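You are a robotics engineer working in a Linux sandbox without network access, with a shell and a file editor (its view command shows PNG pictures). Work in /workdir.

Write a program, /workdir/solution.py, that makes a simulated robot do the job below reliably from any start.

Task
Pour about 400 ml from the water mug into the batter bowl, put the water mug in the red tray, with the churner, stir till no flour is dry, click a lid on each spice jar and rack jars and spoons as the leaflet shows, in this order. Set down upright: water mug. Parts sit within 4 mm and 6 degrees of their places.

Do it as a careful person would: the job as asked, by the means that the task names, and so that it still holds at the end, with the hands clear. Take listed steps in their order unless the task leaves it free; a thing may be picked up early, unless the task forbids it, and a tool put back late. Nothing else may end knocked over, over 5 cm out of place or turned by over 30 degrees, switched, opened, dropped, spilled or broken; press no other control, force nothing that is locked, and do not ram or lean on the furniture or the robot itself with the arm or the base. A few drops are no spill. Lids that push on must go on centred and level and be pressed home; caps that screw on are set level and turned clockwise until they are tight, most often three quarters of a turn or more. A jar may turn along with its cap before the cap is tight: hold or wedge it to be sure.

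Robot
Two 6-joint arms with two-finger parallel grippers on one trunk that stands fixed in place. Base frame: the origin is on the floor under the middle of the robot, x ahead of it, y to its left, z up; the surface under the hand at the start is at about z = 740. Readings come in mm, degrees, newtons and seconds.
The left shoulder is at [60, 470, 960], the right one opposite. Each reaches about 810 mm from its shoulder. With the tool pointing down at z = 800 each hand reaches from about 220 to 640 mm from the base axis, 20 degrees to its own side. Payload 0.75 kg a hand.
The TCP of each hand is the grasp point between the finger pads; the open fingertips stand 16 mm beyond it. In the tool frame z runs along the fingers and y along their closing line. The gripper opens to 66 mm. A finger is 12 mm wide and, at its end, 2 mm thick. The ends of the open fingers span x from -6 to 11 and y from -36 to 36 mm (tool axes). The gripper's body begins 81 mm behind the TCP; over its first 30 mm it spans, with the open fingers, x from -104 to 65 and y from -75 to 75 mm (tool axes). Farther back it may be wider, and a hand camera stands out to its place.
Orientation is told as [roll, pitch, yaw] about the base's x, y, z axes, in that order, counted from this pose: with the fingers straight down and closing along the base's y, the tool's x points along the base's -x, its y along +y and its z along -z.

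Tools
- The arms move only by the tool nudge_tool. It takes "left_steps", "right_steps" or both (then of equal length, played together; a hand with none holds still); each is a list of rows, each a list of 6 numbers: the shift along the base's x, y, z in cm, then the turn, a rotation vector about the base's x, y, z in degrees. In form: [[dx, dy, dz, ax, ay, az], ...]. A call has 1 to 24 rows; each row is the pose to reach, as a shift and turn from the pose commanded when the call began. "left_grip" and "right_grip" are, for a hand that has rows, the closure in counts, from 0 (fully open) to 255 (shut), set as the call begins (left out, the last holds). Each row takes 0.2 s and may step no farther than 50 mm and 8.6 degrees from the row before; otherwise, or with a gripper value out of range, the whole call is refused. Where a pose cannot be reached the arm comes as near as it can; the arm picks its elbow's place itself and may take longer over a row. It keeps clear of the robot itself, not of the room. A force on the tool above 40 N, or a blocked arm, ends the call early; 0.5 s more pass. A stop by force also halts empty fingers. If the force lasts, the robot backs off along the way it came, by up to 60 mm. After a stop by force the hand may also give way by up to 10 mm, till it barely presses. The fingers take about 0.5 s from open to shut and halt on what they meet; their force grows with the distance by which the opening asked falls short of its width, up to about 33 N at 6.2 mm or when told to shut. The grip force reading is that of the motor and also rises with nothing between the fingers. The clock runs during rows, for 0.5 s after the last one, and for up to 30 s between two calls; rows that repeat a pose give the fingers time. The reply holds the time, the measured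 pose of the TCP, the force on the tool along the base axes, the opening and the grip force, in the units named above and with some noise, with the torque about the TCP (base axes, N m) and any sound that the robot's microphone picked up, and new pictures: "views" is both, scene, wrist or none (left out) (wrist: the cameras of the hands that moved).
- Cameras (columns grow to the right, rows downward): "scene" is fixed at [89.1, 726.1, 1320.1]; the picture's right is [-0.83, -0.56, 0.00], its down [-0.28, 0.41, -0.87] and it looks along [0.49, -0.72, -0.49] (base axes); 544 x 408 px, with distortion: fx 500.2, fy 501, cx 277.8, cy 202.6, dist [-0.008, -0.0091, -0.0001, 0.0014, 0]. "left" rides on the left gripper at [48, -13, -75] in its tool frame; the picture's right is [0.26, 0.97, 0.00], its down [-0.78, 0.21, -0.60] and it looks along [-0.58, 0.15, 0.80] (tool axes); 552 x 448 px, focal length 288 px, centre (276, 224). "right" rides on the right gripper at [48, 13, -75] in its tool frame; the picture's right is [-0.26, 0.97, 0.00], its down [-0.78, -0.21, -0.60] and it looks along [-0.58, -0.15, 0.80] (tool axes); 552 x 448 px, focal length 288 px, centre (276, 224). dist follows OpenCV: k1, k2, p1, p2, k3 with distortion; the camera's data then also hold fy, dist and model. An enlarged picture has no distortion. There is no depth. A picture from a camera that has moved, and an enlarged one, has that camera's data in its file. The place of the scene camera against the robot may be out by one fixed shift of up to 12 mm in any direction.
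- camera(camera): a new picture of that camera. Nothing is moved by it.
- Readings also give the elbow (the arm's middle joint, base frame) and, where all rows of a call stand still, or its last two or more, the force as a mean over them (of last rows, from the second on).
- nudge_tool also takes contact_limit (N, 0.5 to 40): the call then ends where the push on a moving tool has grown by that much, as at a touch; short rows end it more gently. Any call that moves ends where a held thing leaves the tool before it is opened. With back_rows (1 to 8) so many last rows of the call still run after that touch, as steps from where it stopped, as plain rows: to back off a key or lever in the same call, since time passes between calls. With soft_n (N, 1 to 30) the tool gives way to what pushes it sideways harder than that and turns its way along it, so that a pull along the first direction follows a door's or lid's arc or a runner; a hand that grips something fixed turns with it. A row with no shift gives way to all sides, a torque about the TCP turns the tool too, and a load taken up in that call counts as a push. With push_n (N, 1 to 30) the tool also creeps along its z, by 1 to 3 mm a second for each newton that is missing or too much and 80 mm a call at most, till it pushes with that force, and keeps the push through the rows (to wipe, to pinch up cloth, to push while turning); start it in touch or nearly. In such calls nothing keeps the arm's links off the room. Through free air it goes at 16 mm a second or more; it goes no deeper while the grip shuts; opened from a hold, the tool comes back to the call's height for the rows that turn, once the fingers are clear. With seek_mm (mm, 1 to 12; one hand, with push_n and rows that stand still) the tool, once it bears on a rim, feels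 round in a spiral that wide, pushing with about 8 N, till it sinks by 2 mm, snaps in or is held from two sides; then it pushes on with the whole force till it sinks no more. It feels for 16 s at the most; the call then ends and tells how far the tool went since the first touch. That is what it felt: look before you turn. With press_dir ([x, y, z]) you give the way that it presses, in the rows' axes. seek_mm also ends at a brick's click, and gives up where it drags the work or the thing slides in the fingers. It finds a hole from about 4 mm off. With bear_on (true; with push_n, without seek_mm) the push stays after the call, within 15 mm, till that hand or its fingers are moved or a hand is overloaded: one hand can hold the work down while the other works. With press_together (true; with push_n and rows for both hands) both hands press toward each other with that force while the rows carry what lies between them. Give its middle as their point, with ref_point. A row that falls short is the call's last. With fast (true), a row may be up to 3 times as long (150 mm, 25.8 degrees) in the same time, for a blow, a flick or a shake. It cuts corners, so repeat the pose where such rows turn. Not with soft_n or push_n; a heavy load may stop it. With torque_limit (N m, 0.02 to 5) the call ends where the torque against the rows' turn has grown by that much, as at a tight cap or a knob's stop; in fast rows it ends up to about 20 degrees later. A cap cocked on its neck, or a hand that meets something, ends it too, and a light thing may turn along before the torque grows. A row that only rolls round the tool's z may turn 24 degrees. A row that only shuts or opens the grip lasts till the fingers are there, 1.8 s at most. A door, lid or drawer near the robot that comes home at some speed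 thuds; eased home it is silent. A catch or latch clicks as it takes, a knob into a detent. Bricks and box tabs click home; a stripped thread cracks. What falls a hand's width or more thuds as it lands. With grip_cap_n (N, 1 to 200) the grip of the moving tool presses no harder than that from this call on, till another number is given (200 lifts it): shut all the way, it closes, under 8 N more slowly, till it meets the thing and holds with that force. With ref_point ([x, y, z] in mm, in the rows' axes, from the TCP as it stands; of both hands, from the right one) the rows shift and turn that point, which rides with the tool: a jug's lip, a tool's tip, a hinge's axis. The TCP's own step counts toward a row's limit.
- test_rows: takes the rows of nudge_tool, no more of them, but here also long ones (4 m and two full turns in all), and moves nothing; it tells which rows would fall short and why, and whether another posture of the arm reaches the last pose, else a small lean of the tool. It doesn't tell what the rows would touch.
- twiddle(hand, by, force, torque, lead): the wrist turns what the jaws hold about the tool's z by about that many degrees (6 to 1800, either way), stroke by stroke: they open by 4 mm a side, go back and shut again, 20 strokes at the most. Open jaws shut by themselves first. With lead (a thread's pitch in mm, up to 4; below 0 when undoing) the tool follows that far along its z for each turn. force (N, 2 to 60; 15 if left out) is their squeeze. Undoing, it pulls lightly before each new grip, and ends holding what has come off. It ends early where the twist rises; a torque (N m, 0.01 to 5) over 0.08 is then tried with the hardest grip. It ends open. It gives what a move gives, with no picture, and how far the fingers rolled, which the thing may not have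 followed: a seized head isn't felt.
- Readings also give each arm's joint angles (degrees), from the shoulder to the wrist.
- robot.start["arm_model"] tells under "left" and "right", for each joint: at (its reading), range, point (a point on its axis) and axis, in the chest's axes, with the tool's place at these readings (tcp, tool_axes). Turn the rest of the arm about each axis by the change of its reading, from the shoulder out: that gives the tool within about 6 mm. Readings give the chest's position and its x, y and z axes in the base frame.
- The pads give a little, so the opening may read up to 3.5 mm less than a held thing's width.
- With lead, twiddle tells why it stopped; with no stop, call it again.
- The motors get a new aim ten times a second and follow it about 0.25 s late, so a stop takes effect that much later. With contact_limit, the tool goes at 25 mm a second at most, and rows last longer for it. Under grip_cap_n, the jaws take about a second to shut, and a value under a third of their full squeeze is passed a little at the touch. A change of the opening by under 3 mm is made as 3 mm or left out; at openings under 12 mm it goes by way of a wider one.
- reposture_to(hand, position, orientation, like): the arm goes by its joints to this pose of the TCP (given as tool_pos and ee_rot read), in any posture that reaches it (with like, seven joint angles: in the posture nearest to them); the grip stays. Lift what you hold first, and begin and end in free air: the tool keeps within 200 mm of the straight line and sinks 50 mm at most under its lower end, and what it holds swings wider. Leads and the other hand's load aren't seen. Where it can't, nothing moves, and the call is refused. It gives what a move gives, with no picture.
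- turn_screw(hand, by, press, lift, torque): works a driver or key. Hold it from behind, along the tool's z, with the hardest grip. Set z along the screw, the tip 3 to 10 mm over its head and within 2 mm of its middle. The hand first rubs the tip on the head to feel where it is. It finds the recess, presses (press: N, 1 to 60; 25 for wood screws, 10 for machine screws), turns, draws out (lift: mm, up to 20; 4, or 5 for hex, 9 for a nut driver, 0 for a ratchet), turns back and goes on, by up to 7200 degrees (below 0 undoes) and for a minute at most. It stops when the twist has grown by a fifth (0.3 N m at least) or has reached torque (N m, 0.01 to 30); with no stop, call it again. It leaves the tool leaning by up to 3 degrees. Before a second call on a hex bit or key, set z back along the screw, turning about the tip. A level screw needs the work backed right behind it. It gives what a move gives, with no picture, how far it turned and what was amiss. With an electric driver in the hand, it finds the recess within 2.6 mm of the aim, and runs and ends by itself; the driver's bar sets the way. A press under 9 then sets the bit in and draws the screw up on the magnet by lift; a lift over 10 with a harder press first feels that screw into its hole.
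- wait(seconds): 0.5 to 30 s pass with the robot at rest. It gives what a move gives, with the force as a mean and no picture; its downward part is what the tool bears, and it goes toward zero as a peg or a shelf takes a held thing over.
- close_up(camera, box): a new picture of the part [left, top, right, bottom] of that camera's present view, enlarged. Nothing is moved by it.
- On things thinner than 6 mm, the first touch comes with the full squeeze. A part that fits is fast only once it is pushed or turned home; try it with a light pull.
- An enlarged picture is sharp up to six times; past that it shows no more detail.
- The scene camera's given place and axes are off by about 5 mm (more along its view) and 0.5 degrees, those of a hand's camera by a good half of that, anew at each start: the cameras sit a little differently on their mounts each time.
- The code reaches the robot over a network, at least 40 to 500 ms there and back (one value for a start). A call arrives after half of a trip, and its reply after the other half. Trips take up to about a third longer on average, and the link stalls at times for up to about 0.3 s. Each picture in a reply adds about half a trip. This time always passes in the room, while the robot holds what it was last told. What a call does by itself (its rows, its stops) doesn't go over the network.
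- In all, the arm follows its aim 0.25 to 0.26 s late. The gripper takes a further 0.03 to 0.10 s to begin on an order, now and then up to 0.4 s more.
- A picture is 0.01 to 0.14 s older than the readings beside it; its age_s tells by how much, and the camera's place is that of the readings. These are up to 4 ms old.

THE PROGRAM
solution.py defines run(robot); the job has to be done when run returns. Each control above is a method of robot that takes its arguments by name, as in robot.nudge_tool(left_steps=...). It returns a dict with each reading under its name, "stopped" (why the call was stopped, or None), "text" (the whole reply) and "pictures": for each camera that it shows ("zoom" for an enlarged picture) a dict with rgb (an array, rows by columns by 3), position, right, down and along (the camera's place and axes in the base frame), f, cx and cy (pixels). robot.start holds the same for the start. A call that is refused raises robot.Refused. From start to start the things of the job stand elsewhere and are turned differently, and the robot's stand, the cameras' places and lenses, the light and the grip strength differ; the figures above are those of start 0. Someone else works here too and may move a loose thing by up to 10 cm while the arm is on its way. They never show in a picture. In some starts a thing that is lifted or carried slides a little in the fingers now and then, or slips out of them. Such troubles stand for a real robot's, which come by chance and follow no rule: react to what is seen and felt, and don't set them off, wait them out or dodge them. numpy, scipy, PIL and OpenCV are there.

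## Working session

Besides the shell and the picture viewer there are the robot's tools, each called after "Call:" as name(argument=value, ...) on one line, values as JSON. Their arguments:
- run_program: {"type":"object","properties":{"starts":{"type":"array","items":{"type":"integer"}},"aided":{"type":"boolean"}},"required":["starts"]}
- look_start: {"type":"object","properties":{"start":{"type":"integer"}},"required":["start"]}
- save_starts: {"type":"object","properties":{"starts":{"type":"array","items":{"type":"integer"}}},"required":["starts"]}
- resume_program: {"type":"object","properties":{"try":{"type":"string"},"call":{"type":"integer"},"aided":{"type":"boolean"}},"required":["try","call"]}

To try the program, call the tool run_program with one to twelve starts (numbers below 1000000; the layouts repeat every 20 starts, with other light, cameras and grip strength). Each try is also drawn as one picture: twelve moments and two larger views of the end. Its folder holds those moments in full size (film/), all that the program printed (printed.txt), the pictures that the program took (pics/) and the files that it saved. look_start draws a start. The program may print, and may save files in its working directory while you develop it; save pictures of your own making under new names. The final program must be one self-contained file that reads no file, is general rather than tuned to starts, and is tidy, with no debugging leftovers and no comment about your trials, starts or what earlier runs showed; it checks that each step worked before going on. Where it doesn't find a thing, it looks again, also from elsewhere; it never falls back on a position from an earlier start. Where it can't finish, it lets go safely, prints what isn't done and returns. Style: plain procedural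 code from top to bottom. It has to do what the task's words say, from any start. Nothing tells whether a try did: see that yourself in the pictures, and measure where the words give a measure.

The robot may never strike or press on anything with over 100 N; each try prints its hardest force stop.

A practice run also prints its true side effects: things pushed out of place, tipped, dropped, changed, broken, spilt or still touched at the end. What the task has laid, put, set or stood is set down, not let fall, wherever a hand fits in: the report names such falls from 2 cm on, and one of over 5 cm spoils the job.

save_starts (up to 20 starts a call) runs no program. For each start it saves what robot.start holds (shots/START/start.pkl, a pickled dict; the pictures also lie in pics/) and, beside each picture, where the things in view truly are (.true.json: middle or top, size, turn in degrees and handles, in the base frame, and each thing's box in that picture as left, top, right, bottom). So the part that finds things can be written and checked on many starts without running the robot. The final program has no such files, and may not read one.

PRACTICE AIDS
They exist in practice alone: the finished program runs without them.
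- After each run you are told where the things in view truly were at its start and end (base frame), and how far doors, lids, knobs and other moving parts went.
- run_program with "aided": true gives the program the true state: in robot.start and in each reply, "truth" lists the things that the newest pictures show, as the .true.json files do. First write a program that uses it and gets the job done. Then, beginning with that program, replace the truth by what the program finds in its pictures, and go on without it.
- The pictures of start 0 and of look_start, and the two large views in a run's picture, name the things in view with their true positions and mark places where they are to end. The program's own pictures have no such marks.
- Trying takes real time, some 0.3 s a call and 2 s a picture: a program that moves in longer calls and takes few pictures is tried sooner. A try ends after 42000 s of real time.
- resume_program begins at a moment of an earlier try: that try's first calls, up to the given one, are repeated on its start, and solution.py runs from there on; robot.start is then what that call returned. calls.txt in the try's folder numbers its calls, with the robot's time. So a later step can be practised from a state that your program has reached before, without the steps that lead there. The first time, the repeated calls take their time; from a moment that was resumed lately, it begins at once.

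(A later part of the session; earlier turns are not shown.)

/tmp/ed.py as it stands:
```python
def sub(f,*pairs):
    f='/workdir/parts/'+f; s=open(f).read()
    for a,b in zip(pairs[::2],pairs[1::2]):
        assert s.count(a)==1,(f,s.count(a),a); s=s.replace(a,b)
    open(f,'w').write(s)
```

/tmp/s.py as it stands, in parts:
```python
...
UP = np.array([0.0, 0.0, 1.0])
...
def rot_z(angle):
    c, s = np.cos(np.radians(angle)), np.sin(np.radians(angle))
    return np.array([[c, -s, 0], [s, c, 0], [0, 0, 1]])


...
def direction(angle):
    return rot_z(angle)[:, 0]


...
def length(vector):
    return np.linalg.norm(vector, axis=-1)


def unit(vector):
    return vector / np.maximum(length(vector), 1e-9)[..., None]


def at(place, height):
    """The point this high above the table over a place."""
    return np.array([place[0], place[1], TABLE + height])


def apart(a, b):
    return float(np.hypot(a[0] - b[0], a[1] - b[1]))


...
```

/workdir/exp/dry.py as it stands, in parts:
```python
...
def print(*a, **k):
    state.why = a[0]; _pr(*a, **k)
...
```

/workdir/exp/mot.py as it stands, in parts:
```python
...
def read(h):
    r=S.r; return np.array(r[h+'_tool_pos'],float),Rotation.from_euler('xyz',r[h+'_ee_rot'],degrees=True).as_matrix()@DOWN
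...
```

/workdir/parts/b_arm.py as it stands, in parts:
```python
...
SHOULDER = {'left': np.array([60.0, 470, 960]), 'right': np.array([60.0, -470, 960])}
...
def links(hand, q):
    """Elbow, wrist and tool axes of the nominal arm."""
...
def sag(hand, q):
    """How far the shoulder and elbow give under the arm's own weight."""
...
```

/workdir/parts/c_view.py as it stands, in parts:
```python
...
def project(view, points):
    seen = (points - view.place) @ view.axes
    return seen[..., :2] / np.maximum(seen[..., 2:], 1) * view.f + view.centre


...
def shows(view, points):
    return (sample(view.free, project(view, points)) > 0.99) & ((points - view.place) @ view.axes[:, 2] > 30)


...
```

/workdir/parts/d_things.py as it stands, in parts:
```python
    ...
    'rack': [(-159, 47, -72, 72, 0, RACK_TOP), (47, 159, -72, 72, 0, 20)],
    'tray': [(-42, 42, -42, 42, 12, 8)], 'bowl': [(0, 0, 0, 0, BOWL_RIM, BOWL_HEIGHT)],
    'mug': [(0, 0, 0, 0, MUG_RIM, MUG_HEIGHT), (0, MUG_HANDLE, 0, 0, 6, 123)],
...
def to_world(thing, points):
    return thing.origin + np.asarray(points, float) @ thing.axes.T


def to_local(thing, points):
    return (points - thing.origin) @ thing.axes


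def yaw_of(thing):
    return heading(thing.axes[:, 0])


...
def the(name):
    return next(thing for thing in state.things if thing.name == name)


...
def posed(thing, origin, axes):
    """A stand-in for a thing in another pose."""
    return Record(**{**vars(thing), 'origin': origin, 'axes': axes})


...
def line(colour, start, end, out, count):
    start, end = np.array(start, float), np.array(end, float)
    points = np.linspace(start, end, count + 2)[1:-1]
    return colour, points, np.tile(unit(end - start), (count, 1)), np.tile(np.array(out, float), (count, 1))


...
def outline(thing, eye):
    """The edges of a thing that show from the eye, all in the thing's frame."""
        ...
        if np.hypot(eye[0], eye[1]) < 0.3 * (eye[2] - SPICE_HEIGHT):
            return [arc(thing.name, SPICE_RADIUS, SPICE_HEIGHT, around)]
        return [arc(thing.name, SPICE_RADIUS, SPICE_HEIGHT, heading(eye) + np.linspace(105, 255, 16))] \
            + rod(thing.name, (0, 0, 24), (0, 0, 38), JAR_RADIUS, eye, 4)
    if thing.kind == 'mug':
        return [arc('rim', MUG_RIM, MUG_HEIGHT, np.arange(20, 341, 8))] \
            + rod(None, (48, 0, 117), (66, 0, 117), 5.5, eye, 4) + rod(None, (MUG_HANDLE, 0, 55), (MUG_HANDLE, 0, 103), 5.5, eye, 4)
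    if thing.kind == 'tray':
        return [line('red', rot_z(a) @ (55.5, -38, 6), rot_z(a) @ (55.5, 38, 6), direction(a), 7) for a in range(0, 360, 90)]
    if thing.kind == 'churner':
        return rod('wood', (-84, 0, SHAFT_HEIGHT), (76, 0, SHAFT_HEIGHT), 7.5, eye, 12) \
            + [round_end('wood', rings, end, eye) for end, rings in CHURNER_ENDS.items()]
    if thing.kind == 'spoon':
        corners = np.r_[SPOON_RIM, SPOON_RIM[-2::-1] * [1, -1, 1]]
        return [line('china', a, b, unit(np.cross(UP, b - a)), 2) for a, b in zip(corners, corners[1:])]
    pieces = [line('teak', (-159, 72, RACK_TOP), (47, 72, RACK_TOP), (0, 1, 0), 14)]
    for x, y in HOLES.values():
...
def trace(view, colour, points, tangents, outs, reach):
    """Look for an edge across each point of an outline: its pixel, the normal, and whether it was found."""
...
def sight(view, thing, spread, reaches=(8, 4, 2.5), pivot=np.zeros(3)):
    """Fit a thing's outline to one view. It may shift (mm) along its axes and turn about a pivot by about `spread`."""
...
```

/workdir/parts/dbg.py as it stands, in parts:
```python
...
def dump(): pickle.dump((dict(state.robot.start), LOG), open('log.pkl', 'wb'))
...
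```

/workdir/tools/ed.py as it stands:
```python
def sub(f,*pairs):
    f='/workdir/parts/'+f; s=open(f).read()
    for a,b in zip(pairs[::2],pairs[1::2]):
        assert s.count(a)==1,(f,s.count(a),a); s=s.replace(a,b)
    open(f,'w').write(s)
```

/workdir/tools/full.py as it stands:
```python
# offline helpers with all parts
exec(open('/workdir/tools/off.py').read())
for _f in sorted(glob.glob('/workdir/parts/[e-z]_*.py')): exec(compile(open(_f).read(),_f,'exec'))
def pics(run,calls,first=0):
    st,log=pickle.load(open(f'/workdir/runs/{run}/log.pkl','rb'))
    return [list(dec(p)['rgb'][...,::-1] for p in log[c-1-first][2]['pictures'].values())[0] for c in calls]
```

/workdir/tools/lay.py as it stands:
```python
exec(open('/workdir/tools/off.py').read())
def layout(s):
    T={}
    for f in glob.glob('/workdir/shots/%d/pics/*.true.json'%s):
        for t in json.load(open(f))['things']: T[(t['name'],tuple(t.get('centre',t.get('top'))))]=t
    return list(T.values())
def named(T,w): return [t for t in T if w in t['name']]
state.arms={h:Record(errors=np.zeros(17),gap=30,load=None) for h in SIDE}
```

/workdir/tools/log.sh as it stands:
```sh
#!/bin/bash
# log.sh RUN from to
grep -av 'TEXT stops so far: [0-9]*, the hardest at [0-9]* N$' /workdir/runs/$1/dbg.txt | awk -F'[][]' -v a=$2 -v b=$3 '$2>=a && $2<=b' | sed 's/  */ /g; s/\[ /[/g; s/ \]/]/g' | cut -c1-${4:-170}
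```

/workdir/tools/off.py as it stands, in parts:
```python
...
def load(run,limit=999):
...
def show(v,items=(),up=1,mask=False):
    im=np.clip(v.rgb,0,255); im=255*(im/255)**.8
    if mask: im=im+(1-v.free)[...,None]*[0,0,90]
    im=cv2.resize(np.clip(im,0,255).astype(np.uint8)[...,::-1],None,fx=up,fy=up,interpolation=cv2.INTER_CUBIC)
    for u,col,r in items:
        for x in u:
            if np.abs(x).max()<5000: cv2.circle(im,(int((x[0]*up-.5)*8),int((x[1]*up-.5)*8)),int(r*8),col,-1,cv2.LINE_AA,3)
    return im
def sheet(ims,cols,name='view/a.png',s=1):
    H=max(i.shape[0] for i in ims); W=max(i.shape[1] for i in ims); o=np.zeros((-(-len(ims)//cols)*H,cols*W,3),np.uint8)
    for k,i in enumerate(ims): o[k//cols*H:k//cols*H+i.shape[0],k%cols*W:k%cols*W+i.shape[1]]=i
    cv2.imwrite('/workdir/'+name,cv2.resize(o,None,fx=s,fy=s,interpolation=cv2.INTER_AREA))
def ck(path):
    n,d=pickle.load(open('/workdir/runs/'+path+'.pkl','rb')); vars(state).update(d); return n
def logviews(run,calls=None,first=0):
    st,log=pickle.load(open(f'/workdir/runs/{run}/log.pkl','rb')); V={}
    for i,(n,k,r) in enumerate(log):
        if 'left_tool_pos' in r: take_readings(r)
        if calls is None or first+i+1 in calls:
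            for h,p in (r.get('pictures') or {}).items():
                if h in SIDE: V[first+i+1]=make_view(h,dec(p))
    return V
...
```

```bash
cd /workdir; for s in 31 32 34 38; do echo "-- $s"; tools/log.sh 021_start$s 45 120 190 | grep -v 'sight\|File\|\^\^' | tail -14; done
```

```text
-- 31
[55] ===== pour the water sim 142.8 cpu 38.3
[59] level 103.0 0.213 445.5
[62] level 103.0 0.153 445.5
[64] seen tray [642.4 374.3] 5.4 
[64] GRIP mug l tilt20 sw11 c0.0 r457
[67] seen mug [505.8 371.3] 61.0 TRUE [495.0, 392.0, 805.0] yaw 120.0 tilt 0 z [740.0, 869.0]
[72] gap 4.6 off [-0.1 -0.2 -0.8] [-3. 1. 6.7]
[77] rim 4.6 [5. 5. 0.]
[84] tip 445.5 35.5 82.2 nearer 12 [13.2 41.1 43. 0.1 76.3 -5.9] [-0.6 0.2 0.1 0.2 -0.2]
[85] TRUE [636.0, 320.0, 930.0] yaw 104.0 tilt 3 z [861.0, 999.0]
[85] PUT mug l tilt20 sw0 c0.0 r590
[87] TEXT stopped in row 8 (left hand): the force on the tool passed its limit at 40 N (the readings are from after the stop); the commanded pose is now the measured one
[87] rouble: the left arm was stopped: stopped in row 8 (left hand): the force on the tool passed its limit at 40 N (the readings are from after the stop); the commanded pose is now the meas
[87] END sim 241.2 cpu 40.2
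-- 32
[55] ===== pour the water sim 127.0 cpu 39.3
[59] level 101.5 0.255 438.6
[62] level 104.0 0.247 450.1
[66] seen tray [622.1 374.7] 86.7 
[66] GRIP mug l tilt20 sw15 c0.0 r430
[69] seen mug [478.7 372.6] 67.3 TRUE [479.0, 353.0, 805.0] yaw -89.0 tilt 0 z [740.0, 869.0]
[76] gap 4.8 off [4.5 5.8 3.5] [-1.3 -1.2 -2.4]
[81] rim 6.7 [2. 0. 0.]
[88] tip 444.3 35.7 82.3 nearer 0 [17.7 42.8 38.8 5.9 79.3 -10.1] [-1.2 -0.7 0.7 0. 0.1]
[89] TRUE [611.0, 215.0, 932.0] yaw -115.0 tilt 4 z [862.0, 1001.0]
[89] PUT mug l tilt20 sw8 c0.0 r570
[91] TEXT stopped in row 7 (left hand): the force on the tool passed its limit at 40 N (the readings are from after the stop); the commanded pose is now the measured one
[91] rouble: the left arm was stopped: stopped in row 7 (left hand): the force on the tool passed its limit at 40 N (the readings are from after the stop); the commanded pose is now the meas
[91] END sim 222.5 cpu 41.3
-- 34
[62] level 101.5 0.212 438.6
[64] seen tray [732.3 307.1] 6.3 
[64] GRIP mug l tilt42 sw5 c2.2 r496
[67] seen mug [514. 267.8] 116.8 TRUE [495.0, 292.0, 805.0] yaw 120.0 tilt 0 z [740.0, 869.0]
[73] gap 7.3 off [1.6 1.1 -0.3] [-6.5 0.9 2.2]
[77] rim 4.6 [4. 3. 0.]
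[83] tip 438.6 36.9 83.2 nearer 24 [20.6 46. 41.8 6.6 54.6 -10.9] [2. 0.7 -1.6 -0.4 -0.4]
[84] TRUE [662.0, 200.0, 928.0] yaw 110.0 tilt 4 z [860.0, 997.0]
[84] PUT mug l tilt42 sw0 c0.0 r691
[93] lower 9 -1 [0.6 0.1 15.3 -0.2 -0.] -> [-1.6 -2.1 4.5 0.5 0.3] [-1.1 1.2 0.9]
[103] lower 9 -1 [2.1 3. 4.7 -0.7 -0.7] -> [-1.6 -3.4 7.1 0.5 0.8] [8.5 -0.8 -5.6]
[110] TEXT stopped in row 2 (left hand): the force on the tool passed its limit at 40 N (the readings are from after the stop); the commanded pose is now the measured one
[110] rouble: the left arm was stopped: stopped in row 2 (left hand): the force on the tool passed its limit at 40 N (the readings are from after the stop); the commanded pose is now the mea
[110] END sim 245.4 cpu 40.6
-- 38
[55] ===== pour the water sim 138.7 cpu 39.1
[59] level 104.0 0.196 450.1
[62] level 102.0 0.256 440.9
[64] seen tray [658.1 318.2] 34.6 
[64] GRIP mug l tilt31 sw-4 c0.0 r412
[67] seen mug [459.8 369.3] -74.1 TRUE [459.0, 351.0, 805.0] yaw -76.0 tilt 0 z [740.0, 869.0]
[72] gap 5.5 off [0. -1.9 -0.6] [0.4 0.3 6.7]
[76] rim 4.4 [5. 1. 0.]
[83] tip 445.5 35.5 82.2 nearer 0 [47.3 46.4 36.6 -6.2 69.5 4.4] [0.4 0. -0.1 0. 0.1]
[84] TRUE [532.0, 6.0, 930.0] yaw -96.0 tilt 6 z [859.0, 1000.0]
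[84] PUT mug l tilt31 sw0 c0.0 r616
[86] TEXT stopped in row 13 (left hand): the force on the tool passed its limit at 40 N (the readings are from after the stop); the commanded pose is now the measured one
[86] uble: the left arm was stopped: stopped in row 13 (left hand): the force on the tool passed its limit at 40 N (the readings are from after the stop); the commanded pose is now the measu
[86] END sim 237.5 cpu 41.3
```

```bash
cd /workdir; for s in 30 33 35 36 37 39; do echo "-- $s"; grep -a '!!!\|END' runs/021_start$s/dbg.txt | cut -c1-150 | sed 's/While trying to //'; done
```

```text
-- 30
[109] !!! tray the mug is off the middle of the tray
[379] !!! rack the turmeric jar: the turmeric jar sticks in its hole.
[414] !!! rack the turmeric jar: the turmeric jar sticks in its hole.
[453] !!! rack the turmeric jar: the turmeric jar sticks in its hole.
[490] !!! rack the turmeric jar: the turmeric jar sticks in its hole.
[524] !!! rack the turmeric jar: the turmeric jar sticks in its hole.
[745] !!! rack spoon 1: spoon 1 is off the middle of its slot.
[776] !!! Not done: rack the turmeric jar.
[776] END sim 1270.4 cpu 58.9
-- 33
[120] !!! tray the mug is off the middle of the tray
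[185] !!! close the salt jar: the lid 6 is not where it was.
[471] !!! rack the turmeric jar: the turmeric jar sticks in its hole.
[752] !!! rack spoon 2: spoon 2 is off the middle of its slot.
[815] !!! rack spoon 2: spoon 2 is off the middle of its slot.
[858] !!! rack spoon 1: the spoon 1 is not where it was.
[882] !!! rack spoon 1: the spoon 1 is not where it was.
[966] !!! rack spoon 1: spoon 1 is off the middle of its slot.
[998] !!! rack spoon 1: spoon 1 is off the middle of its slot.
[1030] !!! rack spoon 1: spoon 1 is off the middle of its slot.
[1056] !!! rack spoon 1: spoon 1 is off the middle of its slot.
[1061] !!! Not done: rack spoon 1.
[1061] END sim 1709.2 cpu 69.6
-- 35
[119] !!! tray the mug is off the middle of the tray
[395] !!! draw the rack near: the right arm was stopped: stopped in row 10 (right hand): the held thing left the tool; the commanded p
[433] !!! rack the turmeric jar: the rack has moved.
[704] !!! rack spoon 2: spoon 2 is off the middle of its slot.
[732] !!! All done.
[732] END sim 1205.4 cpu 58.7
-- 36
[122] !!! tray the mug has moved
[647] !!! rack spoon 1: the spoon 1 is not where it was.
[702] !!! All done.
[702] END sim 1283.3 cpu 56.6
-- 37
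[101] !!! tray the mug is off the middle of the tray
[150] !!! stir the batter: the churner is not where it was.
[326] !!! close the cumin jar: no lid can be brought to the jar.
[328] !!! close the cumin jar: no lid can be brought to the jar.
[329] !!! close the cumin jar: no lid can be brought to the jar.
[329] !!! close the cumin jar: no lid can be brought to the jar.
[329] !!! close the cumin jar: no lid can be brought to the jar.
[380] !!! close the turmeric jar: the lid 5 is not where it was.
[583] !!! rack the cumin jar: the cumin jar is not closed.
[584] !!! rack the cumin jar: the cumin jar is not closed.
[584] !!! rack the cumin jar: the cumin jar is not closed.
[584] !!! rack the cumin jar: the cumin jar is not closed.
[584] !!! rack the cumin jar: the cumin jar is not closed.
[657] !!! rack spoon 1: the spoon 1 is not where it was.
[677] !!! rack spoon 1: the spoon 1 is not where it was.
[697] !!! rack spoon 1: the spoon 1 is not where it was.
[759] !!! Not done: close the cumin jar; rack the cumin jar.
[759] END sim 1298.4 cpu 69.9
-- 39
[121] !!! tray the mug is not where it was
[726] !!! rack spoon 1: the spoon 1 is not in the fingers.
[841] !!! rack spoon 1: the spoon 1 has not been found.
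[841] !!! rack spoon 1: the spoon 1 has not been found.
[841] !!! rack spoon 1: the spoon 1 has not been found.
[841] !!! rack spoon 1: the spoon 1 has not been found.
[841] !!! rack spoon 1: the spoon 1 has not been found.
[845] !!! Not done: rack spoon 1.
[845] END sim 1677.6 cpu 77.3
```

```bash
cd /workdir; cat > tools/tr.py <<'E'
# tr.py RUN a b [first]: per call: hand, rows, commanded end, measured TCP, force, gap, joints
import sys,pickle,numpy as np
np.set_printoptions(precision=1,suppress=True,linewidth=200)
run,a,b=sys.argv[1],int(sys.argv[2]),int(sys.argv[3]); first=int(sys.argv[4]) if len(sys.argv)>4 else 0
st,log=pickle.load(open(f'/workdir/runs/{run}/log.pkl','rb'))
for i in range(a,b+1):
    n,k,r=log[i-1-first]
    if r is None or 'left_tool_pos' not in r: print(i,n); continue
    h='left' if 'left_steps' in k or k.get('hand')=='left' else 'right'; s=k.get(h+'_steps',[[0]*6])
    print(i,h[0],len(s),np.array(s[-1])*[10,10,10,1,1,1],'->',np.array(r[h+'_tool_pos']),'F',np.array(r[h+'_wrist_force']).round(),'g',r[h+'_finger_gap'],np.delete(r[h+'_joint angles'],2),'P' if r.get('pictures') else '','STOP' if r['stopped'] else '')
E
python tools/tr.py 021_start31 78 87 | sed 's/  */ /g'; python tools/tr.py 021_start38 83 86| sed 's/  */ /g'
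```

```text
78 r 2 [ 0. 0. -0. -0. -0. 0.] -> [ 470.6 27.9 1003.9] F [-6. -7. -1.] g 66.0 [50.4 36.8 53. 0.4 53.9 2.2] 
79 r 24 [-116.6 -517.7 42.5 -16.6 32.5 -46.6] -> [ 357.4 -487. 1051.4] F [6. 0. 1.] g 66.0 [ -3.5 -12.6 105.4 0.3 85.7 -3.7] 
80 r 4 [-15.6 -9.3 -1.5 0.1 1.6 -2.1] -> [ 342. -497.6 1050.1] F [ 4. -1. 1.] g 66.0 [ -5.8 -14.1 107.1 0.3 87.2 -3.9] 
81 l 10 [-3.7 3. 87.5 0.4 -0.1 0.7] -> [505.2 412.2 978.2] F [ 3. -1. -9.] g 3.8 [ 9.2 7.1 99. -4.9 55.1 6.7] 
82 l 4 [ 1.4 -0.2 2. -0. -0.5 -3.3] -> [505.7 411.6 980. ] F [ 4. -0. -9.] g 3.8 [ 8.6 7. 98.9 -3.3 55. 2.5] 
83 l 18 [142.6 -82.4 2.2 -0.1 0.9 -5. ] -> [650.6 331.2 990.5] F [-14. 4. -8.] g 3.8 [14.1 40.4 44.1 -2.9 75.5 2. ] 
84 l 6 [ 0.8 2.4 -0.9 0.3 0.3 -6.8] -> [651.8 331.5 989.5] F [-14. 3. -9.] g 3.8 [13.2 41.1 43. 0.1 76.3 -5.9] 
85 l 1 [ 0. 0. -0. 0. 0. 0.] -> [651.9 331.5 989.5] F [-13. 3. -8.] g 3.8 [13.1 41.1 43. 0.1 76.3 -5.9] P 
86 l 6 [-2.5 0.1 13.4 -0.5 -1.4 7.1] -> [651.8 332.9 982.7] F [18. -5. -4.] g 3.8 [13.9 41.1 44.3 -2.8 75.3 1.6] 
87 l 10 [-3.6 83.5 -5.2 -0.1 -0.5 7.7] -> [649.4 393.7 939.6] F [-12. 2. -8.] g 3.8 [ 8.4 40.9 52.1 -3.3 71.6 2. ] STOP
83 l 6 [-0.6 -0.3 0.5 -0.1 -0.2 6.2] -> [514.1 6.6 984.2] F [-3. 3. -5.] g 4.6 [47.3 46.4 36.6 -6.2 69.5 4.4] 
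84 l 1 [ 0. 0. 0. 0. 0. -0.] -> [514.1 6.5 984.1] F [-4. 6. -6.] g 4.6 [47.4 46.4 36.6 -6.2 69.5 4.4] P 
85 l 6 [ 0.5 3.4 11.4 -0.6 -0.4 -6.4] -> [514. 6.6 977. ] F [ 13. -13. -3.] g 4.6 [46.2 46.3 37.9 -2.1 68.3 -3.4] 
86 l 24 [122.8 237.3 -5.5 -0.1 -0.3 23.8] -> [569.2 86.9 934.8] F [-11. 9. -8.] g 4.5 [37.5 46.2 45. -1.8 65.4 -3.7] STOP
```

```bash
cd /workdir
cat > /tmp/t2.py <<'E'
exec(open('/workdir/tools/lay.py').read())
import os
def T(q,h,load):
    e,w,a=links(h,q); r=apart(w+200*a[:,2],SHOULDER[h]); return sag(h,q)[1]/.15, r/1000
def scan(run,first=0):
    st,log=pickle.load(open(f'/workdir/runs/{run}/log.pkl','rb'))[:2]; prev=None; out=[]
    for i,(n,k,r) in enumerate(log):
        if r is None or 'left_tool_pos' not in r: continue
        q=np.delete(r['left_joint angles'],2)
        if 'left_steps' in k and prev is not None and 2<r['left_finger_gap']<9:
            out.append((first+i+1,k['left_steps'][-1][2]*10,r['left_tool_pos'][2]-prev[1],q[1]-prev[0][1],*T(prev[0],'left',0),r['left_wrist_force'][2]))
        prev=q,r['left_tool_pos'][2]
    return np.array(out)
np.set_printoptions(precision=2,suppress=True)
R=np.concatenate([scan('020_start%d'%s) for s in (1,3,4,5,7,8,9)]); R=R[R[:,1]>25]; R=R[np.argsort(R[:,4]+8*R[:,5])]
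for r in R[::5]: print('cmd %.0f got %.0f dq2 %.1f Tarm %.2f r %.2f Fz %.0f T %.2f'%(*r[1:],r[4]+8*r[5]))
print()
for r in scan('015_start1'):
    if abs(r[3])>.5: print('%d cmd %.0f got %.0f dq2 %.1f Tarm %.2f r %.2f Fz %.0f'%tuple(r))
E
python /tmp/t2.py
```

```text
cmd 46 got 24 dq2 -3.3 Tarm 5.29 r 0.44 Fz -11 T 8.77
cmd 46 got 24 dq2 -2.6 Tarm 5.78 r 0.44 Fz -11 T 9.28
cmd 46 got 22 dq2 -3.2 Tarm 5.75 r 0.47 Fz -11 T 9.53
cmd 50 got 27 dq2 -2.9 Tarm 6.03 r 0.46 Fz -12 T 9.71
cmd 48 got 25 dq2 -2.8 Tarm 6.16 r 0.47 Fz -12 T 9.93
cmd 46 got 24 dq2 -2.6 Tarm 6.28 r 0.49 Fz -10 T 10.19
cmd 50 got 22 dq2 -2.6 Tarm 6.43 r 0.49 Fz -12 T 10.36
cmd 36 got 21 dq2 -2.3 Tarm 6.62 r 0.49 Fz -12 T 10.57
cmd 51 got 22 dq2 -2.6 Tarm 6.58 r 0.51 Fz -11 T 10.66
cmd 53 got 24 dq2 -2.6 Tarm 6.69 r 0.51 Fz -11 T 10.77
cmd 51 got 21 dq2 -2.0 Tarm 6.85 r 0.50 Fz -11 T 10.89
cmd 39 got 20 dq2 -2.2 Tarm 6.91 r 0.52 Fz -11 T 11.06
cmd 38 got 22 dq2 -2.0 Tarm 6.96 r 0.52 Fz -11 T 11.12
cmd 53 got 21 dq2 -2.1 Tarm 7.11 r 0.53 Fz -11 T 11.36
cmd 52 got 21 dq2 -2.2 Tarm 7.20 r 0.54 Fz -11 T 11.50
cmd 54 got 20 dq2 -2.1 Tarm 7.31 r 0.55 Fz -11 T 11.68
cmd 50 got 21 dq2 -2.1 Tarm 7.49 r 0.54 Fz -11 T 11.85
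cmd 47 got 18 dq2 -2.2 Tarm 7.43 r 0.56 Fz -11 T 11.90
cmd 53 got 20 dq2 -1.7 Tarm 7.63 r 0.56 Fz -10 T 12.10
cmd 41 got 20 dq2 -1.7 Tarm 7.68 r 0.57 Fz -10 T 12.22
cmd 40 got 19 dq2 -1.7 Tarm 7.77 r 0.57 Fz -12 T 12.34
cmd 51 got 18 dq2 -1.9 Tarm 8.00 r 0.59 Fz -11 T 12.72
cmd 37 got 17 dq2 -1.8 Tarm 8.10 r 0.60 Fz -11 T 12.93
cmd 58 got 18 dq2 -1.7 Tarm 8.46 r 0.62 Fz -11 T 13.41
cmd 57 got 5 dq2 -0.5 Tarm 8.73 r 0.63 Fz -14 T 13.75

2 cmd -29 got -28 dq2 37.9 Tarm 3.89 r 0.41 Fz -6
3 cmd 1 got -0 dq2 5.5 Tarm 8.01 r 0.62 Fz -5
4 cmd 27 got 28 dq2 -1.2 Tarm 8.51 r 0.65 Fz -6
5 cmd -33 got -24 dq2 8.7 Tarm 8.44 r 0.66 Fz -2
8 cmd -4 got -7 dq2 5.7 Tarm 8.77 r 0.66 Fz 0
20 cmd 8 got 10 dq2 -13.4 Tarm 8.97 r 0.66 Fz -3
21 cmd 21 got 9 dq2 -12.2 Tarm 8.52 r 0.66 Fz -4
22 cmd -90 got -71 dq2 6.2 Tarm 7.39 r 0.60 Fz 1
24 cmd -18 got -19 dq2 2.1 Tarm 7.63 r 0.60 Fz 2
```

```bash
cd /workdir; cat > /tmp/t3.py <<'E'
exec(open('/workdir/tools/full.py').read())
ims=[]
for s,c in ((31,64),(34,64),(38,64),(32,66)):
    run='021_start%d'%s; ck(run+'/ck_55'); V=logviews(run,[c]); v=V[c]; tray=the('tray')
    st,log=pickle.load(open(f'runs/{run}/log.pkl','rb')); T=[t for n,k,r in log if r for t in r.get('truth',[]) if 'tray' in t['name']][0]; print(T, tray.origin, yaw_of(tray))
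    tr=posed(tray,at(T['top'],0),rot_z(T['yaw'])); P=np.concatenate([p[1] for p in outline(tray,UP)])
    f=sight(v,tray,(8,8,1,0,0,5),(20,10,5,3)); print(f.origin,f.match,f.shown)
    im=show(v,[(project(v,to_world(tr,P)),(0,255,0),1.5),(project(v,to_world(f,P)),(255,0,0),1.5)]); ims.append(im[:300,80:480])
sheet(ims,4,s=.9)
E
python /tmp/t3.py
```

```text
{'name': 'mug tray', 'top': [639.0, 380.0, 745.0], 'size': [107.0, 107.0], 'yaw': -88.0} [643.87 376.65 740.  ] 0.2939083580691814
[641.71 374.46 742.51] 0.6071428571428571 1.0
{'name': 'mug tray', 'top': [715.0, 315.0, 745.0], 'size': [107.0, 107.0], 'yaw': -82.0} [725.49 303.   740.  ] 5.477832311899991
[731.56 306.48 740.93] 0.6666666666666666 0.75
{'name': 'mug tray', 'top': [648.0, 315.0, 745.0], 'size': [107.0, 107.0], 'yaw': -55.0} [655.53 314.66 740.  ] 34.03839951303825
[655.7  317.29 741.78] 0.8571428571428571 0.75
{'name': 'mug tray', 'top': [619.0, 378.0, 745.0], 'size': [107.0, 107.0], 'yaw': -93.0} [623.91 380.69 740.  ] 86.15644757960833
[622.19 375.27 740.85] 0.7142857142857143 0.75
```

View /workdir/view/a.png

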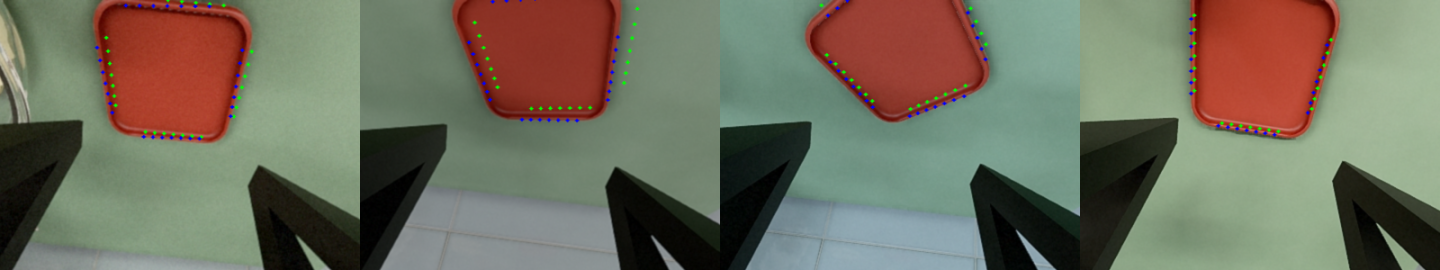

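```bash
cd /workdir; cat > /tmp/t3.py <<'E'
exec(open('/workdir/tools/full.py').read())
S=[]
for s in (31,34,38,32,30,36):
    run='021_start%d'%s; ck(run+'/ck_55'); V=logviews(run,range(1,68)); tray=the('tray')
    vs=[v for v in V.values() if unit(v.place-tray.origin)[2]>.5 and shows(v,tray.origin[None]+[[0,0,5]]).all()]; S.append((dict(vars(state)),vs)); print(len(vs),end=' ')
print()
_o=outline
for half in (57,58.5,60,61.5):
  for h in (9,13,17,21):
    def outline(t,e): return [line('red', rot_z(a) @ (half, -40, h), rot_z(a) @ (half, 40, h), direction(a), 7) for a in range(0, 360, 90)]
    M=[];D=[]
    for st,vs in S:
        vars(state).update(st); fs=[f for f in (sight(v,the('tray'),(8,8,.01,0,0,5),(20,10,5,3)) for v in vs) if f and f.shown>.7]
        M+=[f.match for f in fs]; o=np.array([f.origin for f in fs]); D+=list(length(o-np.median(o,0)))
    print(half,h,'match %.2f scatter %.2f'%(np.mean(M),np.mean(np.minimum(D,6))),end=' | ')
  print()
E
python /tmp/t3.py
```

```text
7 10 9 8 12 Traceback (most recent call last):
  File "/tmp/t3.py", line 4, in <module>
    run='021_start%d'%s; ck(run+'/ck_55'); V=logviews(run,range(1,68)); tray=the('tray')
                         ~~^^^^^^^^^^^^^^
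  File "<string>", line 32, in ck
FileNotFoundError: [Errno 2] No such file or directory: '/workdir/runs/021_start36/ck_55.pkl'
```

```bash
cd /workdir; cat >> tools/full.py <<'E'
def cks(run): return sorted(int(f.split('_')[-1][:-4]) for f in glob.glob('/workdir/runs/%s/ck_*'%run))
def ck_at(run,call): return ck(run+'/ck_%d'%max(c for c in cks(run) if c<=call))
E
sed -i "s|ck(run+'/ck_55')|ck(run+'/ck_%d'%cks(run)[1])|" /tmp/t3.py; python /tmp/t3.py; ls runs/021_start36/ck_* | head -30 | tr '\n' ' ' | sed 's/runs.021_start36.//g'; tools/log.sh 021_start36 0 125 | head -30
```

```text
7 10 9 8 12 9 
57 9 match 0.94 scatter 2.29 | 57 13 match 0.99 scatter 2.42 | 57 17 match 0.96 scatter 3.16 | 57 21 match 0.90 scatter 3.86 | 
58.5 9 match 0.99 scatter 1.98 | 58.5 13 match 0.95 scatter 2.51 | 58.5 17 match 0.88 scatter 3.16 | 58.5 21 match 0.78 scatter 4.06 | 
60 9 match 0.89 scatter 2.26 | 60 13 match 0.80 scatter 3.00 | 60 17 match 0.73 scatter 3.92 | 60 21 match 0.64 scatter 4.39 | 
61.5 9 match 0.74 scatter 3.51 | 61.5 13 match 0.68 scatter 4.14 | 61.5 17 match 0.61 scatter 4.31 | 61.5 21 match 0.60 scatter 4.15 | 
ck_122.pkl ck_176.pkl ck_2.pkl ck_231.pkl ck_260.pkl ck_289.pkl ck_333.pkl ck_361.pkl ck_404.pkl ck_435.pkl ck_468.pkl ck_508.pkl ck_537.pkl ck_56.pkl ck_570.pkl ck_601.pkl ck_636.pkl ck_698.pkl [2] ===== find the things sim 2.0 cpu 0.5
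[56] SURVEY [] [array([-1.3, -1.2, -0.1, 5.7, -1.4, -1.6]), array([-0. , 0. , -0.1, -1. , -0.9, 0.2])]
[56] ===== pour the water sim 138.1 cpu 38.0
[59] sight mug match 0.89 shown 1.00 [0.5 2. 0.1] [-0. -0. -1.1] d 286.0
[60] level 103.0 0.226 445.5
[62] sight mug match 0.93 shown 1.00 [-0.2 -0.4 -0.] [0. -0. -1.3] d 286.2
[63] level 102.0 0.236 440.9
[65] sight tray match 0.70 shown 0.82 [6.3 3.4 1.] [0. -0. -0.6] d 240.6
[65] seen tray [732.8 192.9] 5.4 
[65] GRIP mug l tilt50 sw2 c0.4 r446
[68] sight mug match 0.79 shown 1.00 [0.9 -0.2 -0.1] [-0. -0. 0.3] d 274.7
[68] seen mug [479.5 314.7] 7.7 TRUE [492.0, 319.0, 805.0] yaw 8.0 tilt 0 z [740.0, 869.0]
[72] sight mug match 0.59 shown 0.77 [0.2 0.8 -0.5] [0. -0. -0.6] d 182.9
[74] gap 8.7 off [3.3 -2.6 -0.8] [-0.4 0.9 8.5]
[78] rim 6.1 [2. 0. 0.]
[85] tip 443.2 36.0 82.5 nearer 0 [56.2 41. 55.4 -17.5 36.2 15.9] [-0.8 1. -0.9 0.3 -0.2]
[86] TRUE [522.0, -62.0, 930.0] yaw -22.0 tilt 8 z [857.0, 1003.0]
[86] PUT mug l tilt50 sw-8 c0.0 r727
[98] lower 9 -1 [-0.4 0.7 13.6 0.1 -0.1] -> [5.3 -0.1 8.4 -1. 0.] [-5.6 1.8 2.]
[107] lower 9 -1 [0.2 -0.2 10.8 0.1 0.2] -> [2.8 -1. 11.8 -0.6 0.3] [-2.2 0.9 -4.4]
[116] lower 9 -1 [0.5 -1. 13.4 -0. 0.4] -> [1.7 0. 10.5 -0.6 0.3] [3.1 -0.7 -4.7]
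[122] sight mug match 0.75 shown 1.00 [11.7 -10.2 -0.3] [-0. 0. 8.7] d 281.9
[122] !!! tray the mug has moved
[122] ===== put the mug in the tray sim 292.8 cpu 40.4
[122] ===== stir the batter sim 292.8 cpu 40.4
[122] GRIP churner l tilt0 sw-28 c0.1 r493
```

```bash
cd /workdir; python - <<'E'
exec(open('tools/ed.py').read())
sub('d_things.py',"rot_z(a) @ (55.5, -38, 6), rot_z(a) @ (55.5, 38, 6)","rot_z(a) @ (58, -40, 9), rot_z(a) @ (58, 40, 9)","'tray': [(-42, 42, -42, 42, 12, 8)]","'tray': [(-44, 44, -44, 44, 14, 10)]")
E
cat > /tmp/t3.py <<'E'
exec(open('/workdir/tools/full.py').read())
S=[]; ims=[]
for s in range(30,40):
    run='021_start%d'%s; c=cks(run)[1]; ck(run+'/ck_%d'%c); V=logviews(run,range(1,c+9)); mug=the('mug')
    st,log=pickle.load(open(f'runs/{run}/log.pkl','rb')); T=[t for n,k,r in log if r for t in r.get('truth',[]) if 'water mug' in t['name']][0]
    vs=[v for v in V.values() if shows(v,mug.origin[None]+[[0,0,100]]).all() and v.f<400]
    for v in vs:
        for k in ('rgb','colour','free','past_fingers'): setattr(v,k,getattr(v,k).astype(np.float16))
    S.append((s,dict(vars(state)),vs,T['yaw'])); print(s,T['yaw'],round(yaw_of(mug)),len(vs))
    v=vs[-1]; v=Record(**vars(v)); v.rgb=v.rgb.astype(np.float32); u=project(v,mug.origin+100*UP).astype(int)
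    tr=posed(mug,mug.origin,rot_z(T['yaw'])); P=np.concatenate([p[1] for p in outline(tr,to_local(tr,v.place))[1:]])
    im=np.pad(show(v,[(project(v,to_world(tr,P)),(0,0,255),.7)]),((140,140),(140,140),(0,0))); ims.append(im[u[1]:u[1]+280,u[0]:u[0]+280])
pickle.dump(S,open('/tmp/mugviews.pkl','wb')); sheet(ims,5)
E
python /tmp/t3.py
```

```text
30 120.0 118 11
31 120.0 64 6
32 -89.0 62 8
33 141.0 146 8
34 120.0 118 7
35 -176.0 -176 6
36 8.0 9 7
37 -138.0 33 9
38 -76.0 -77 8
39 120.0 120 11
```

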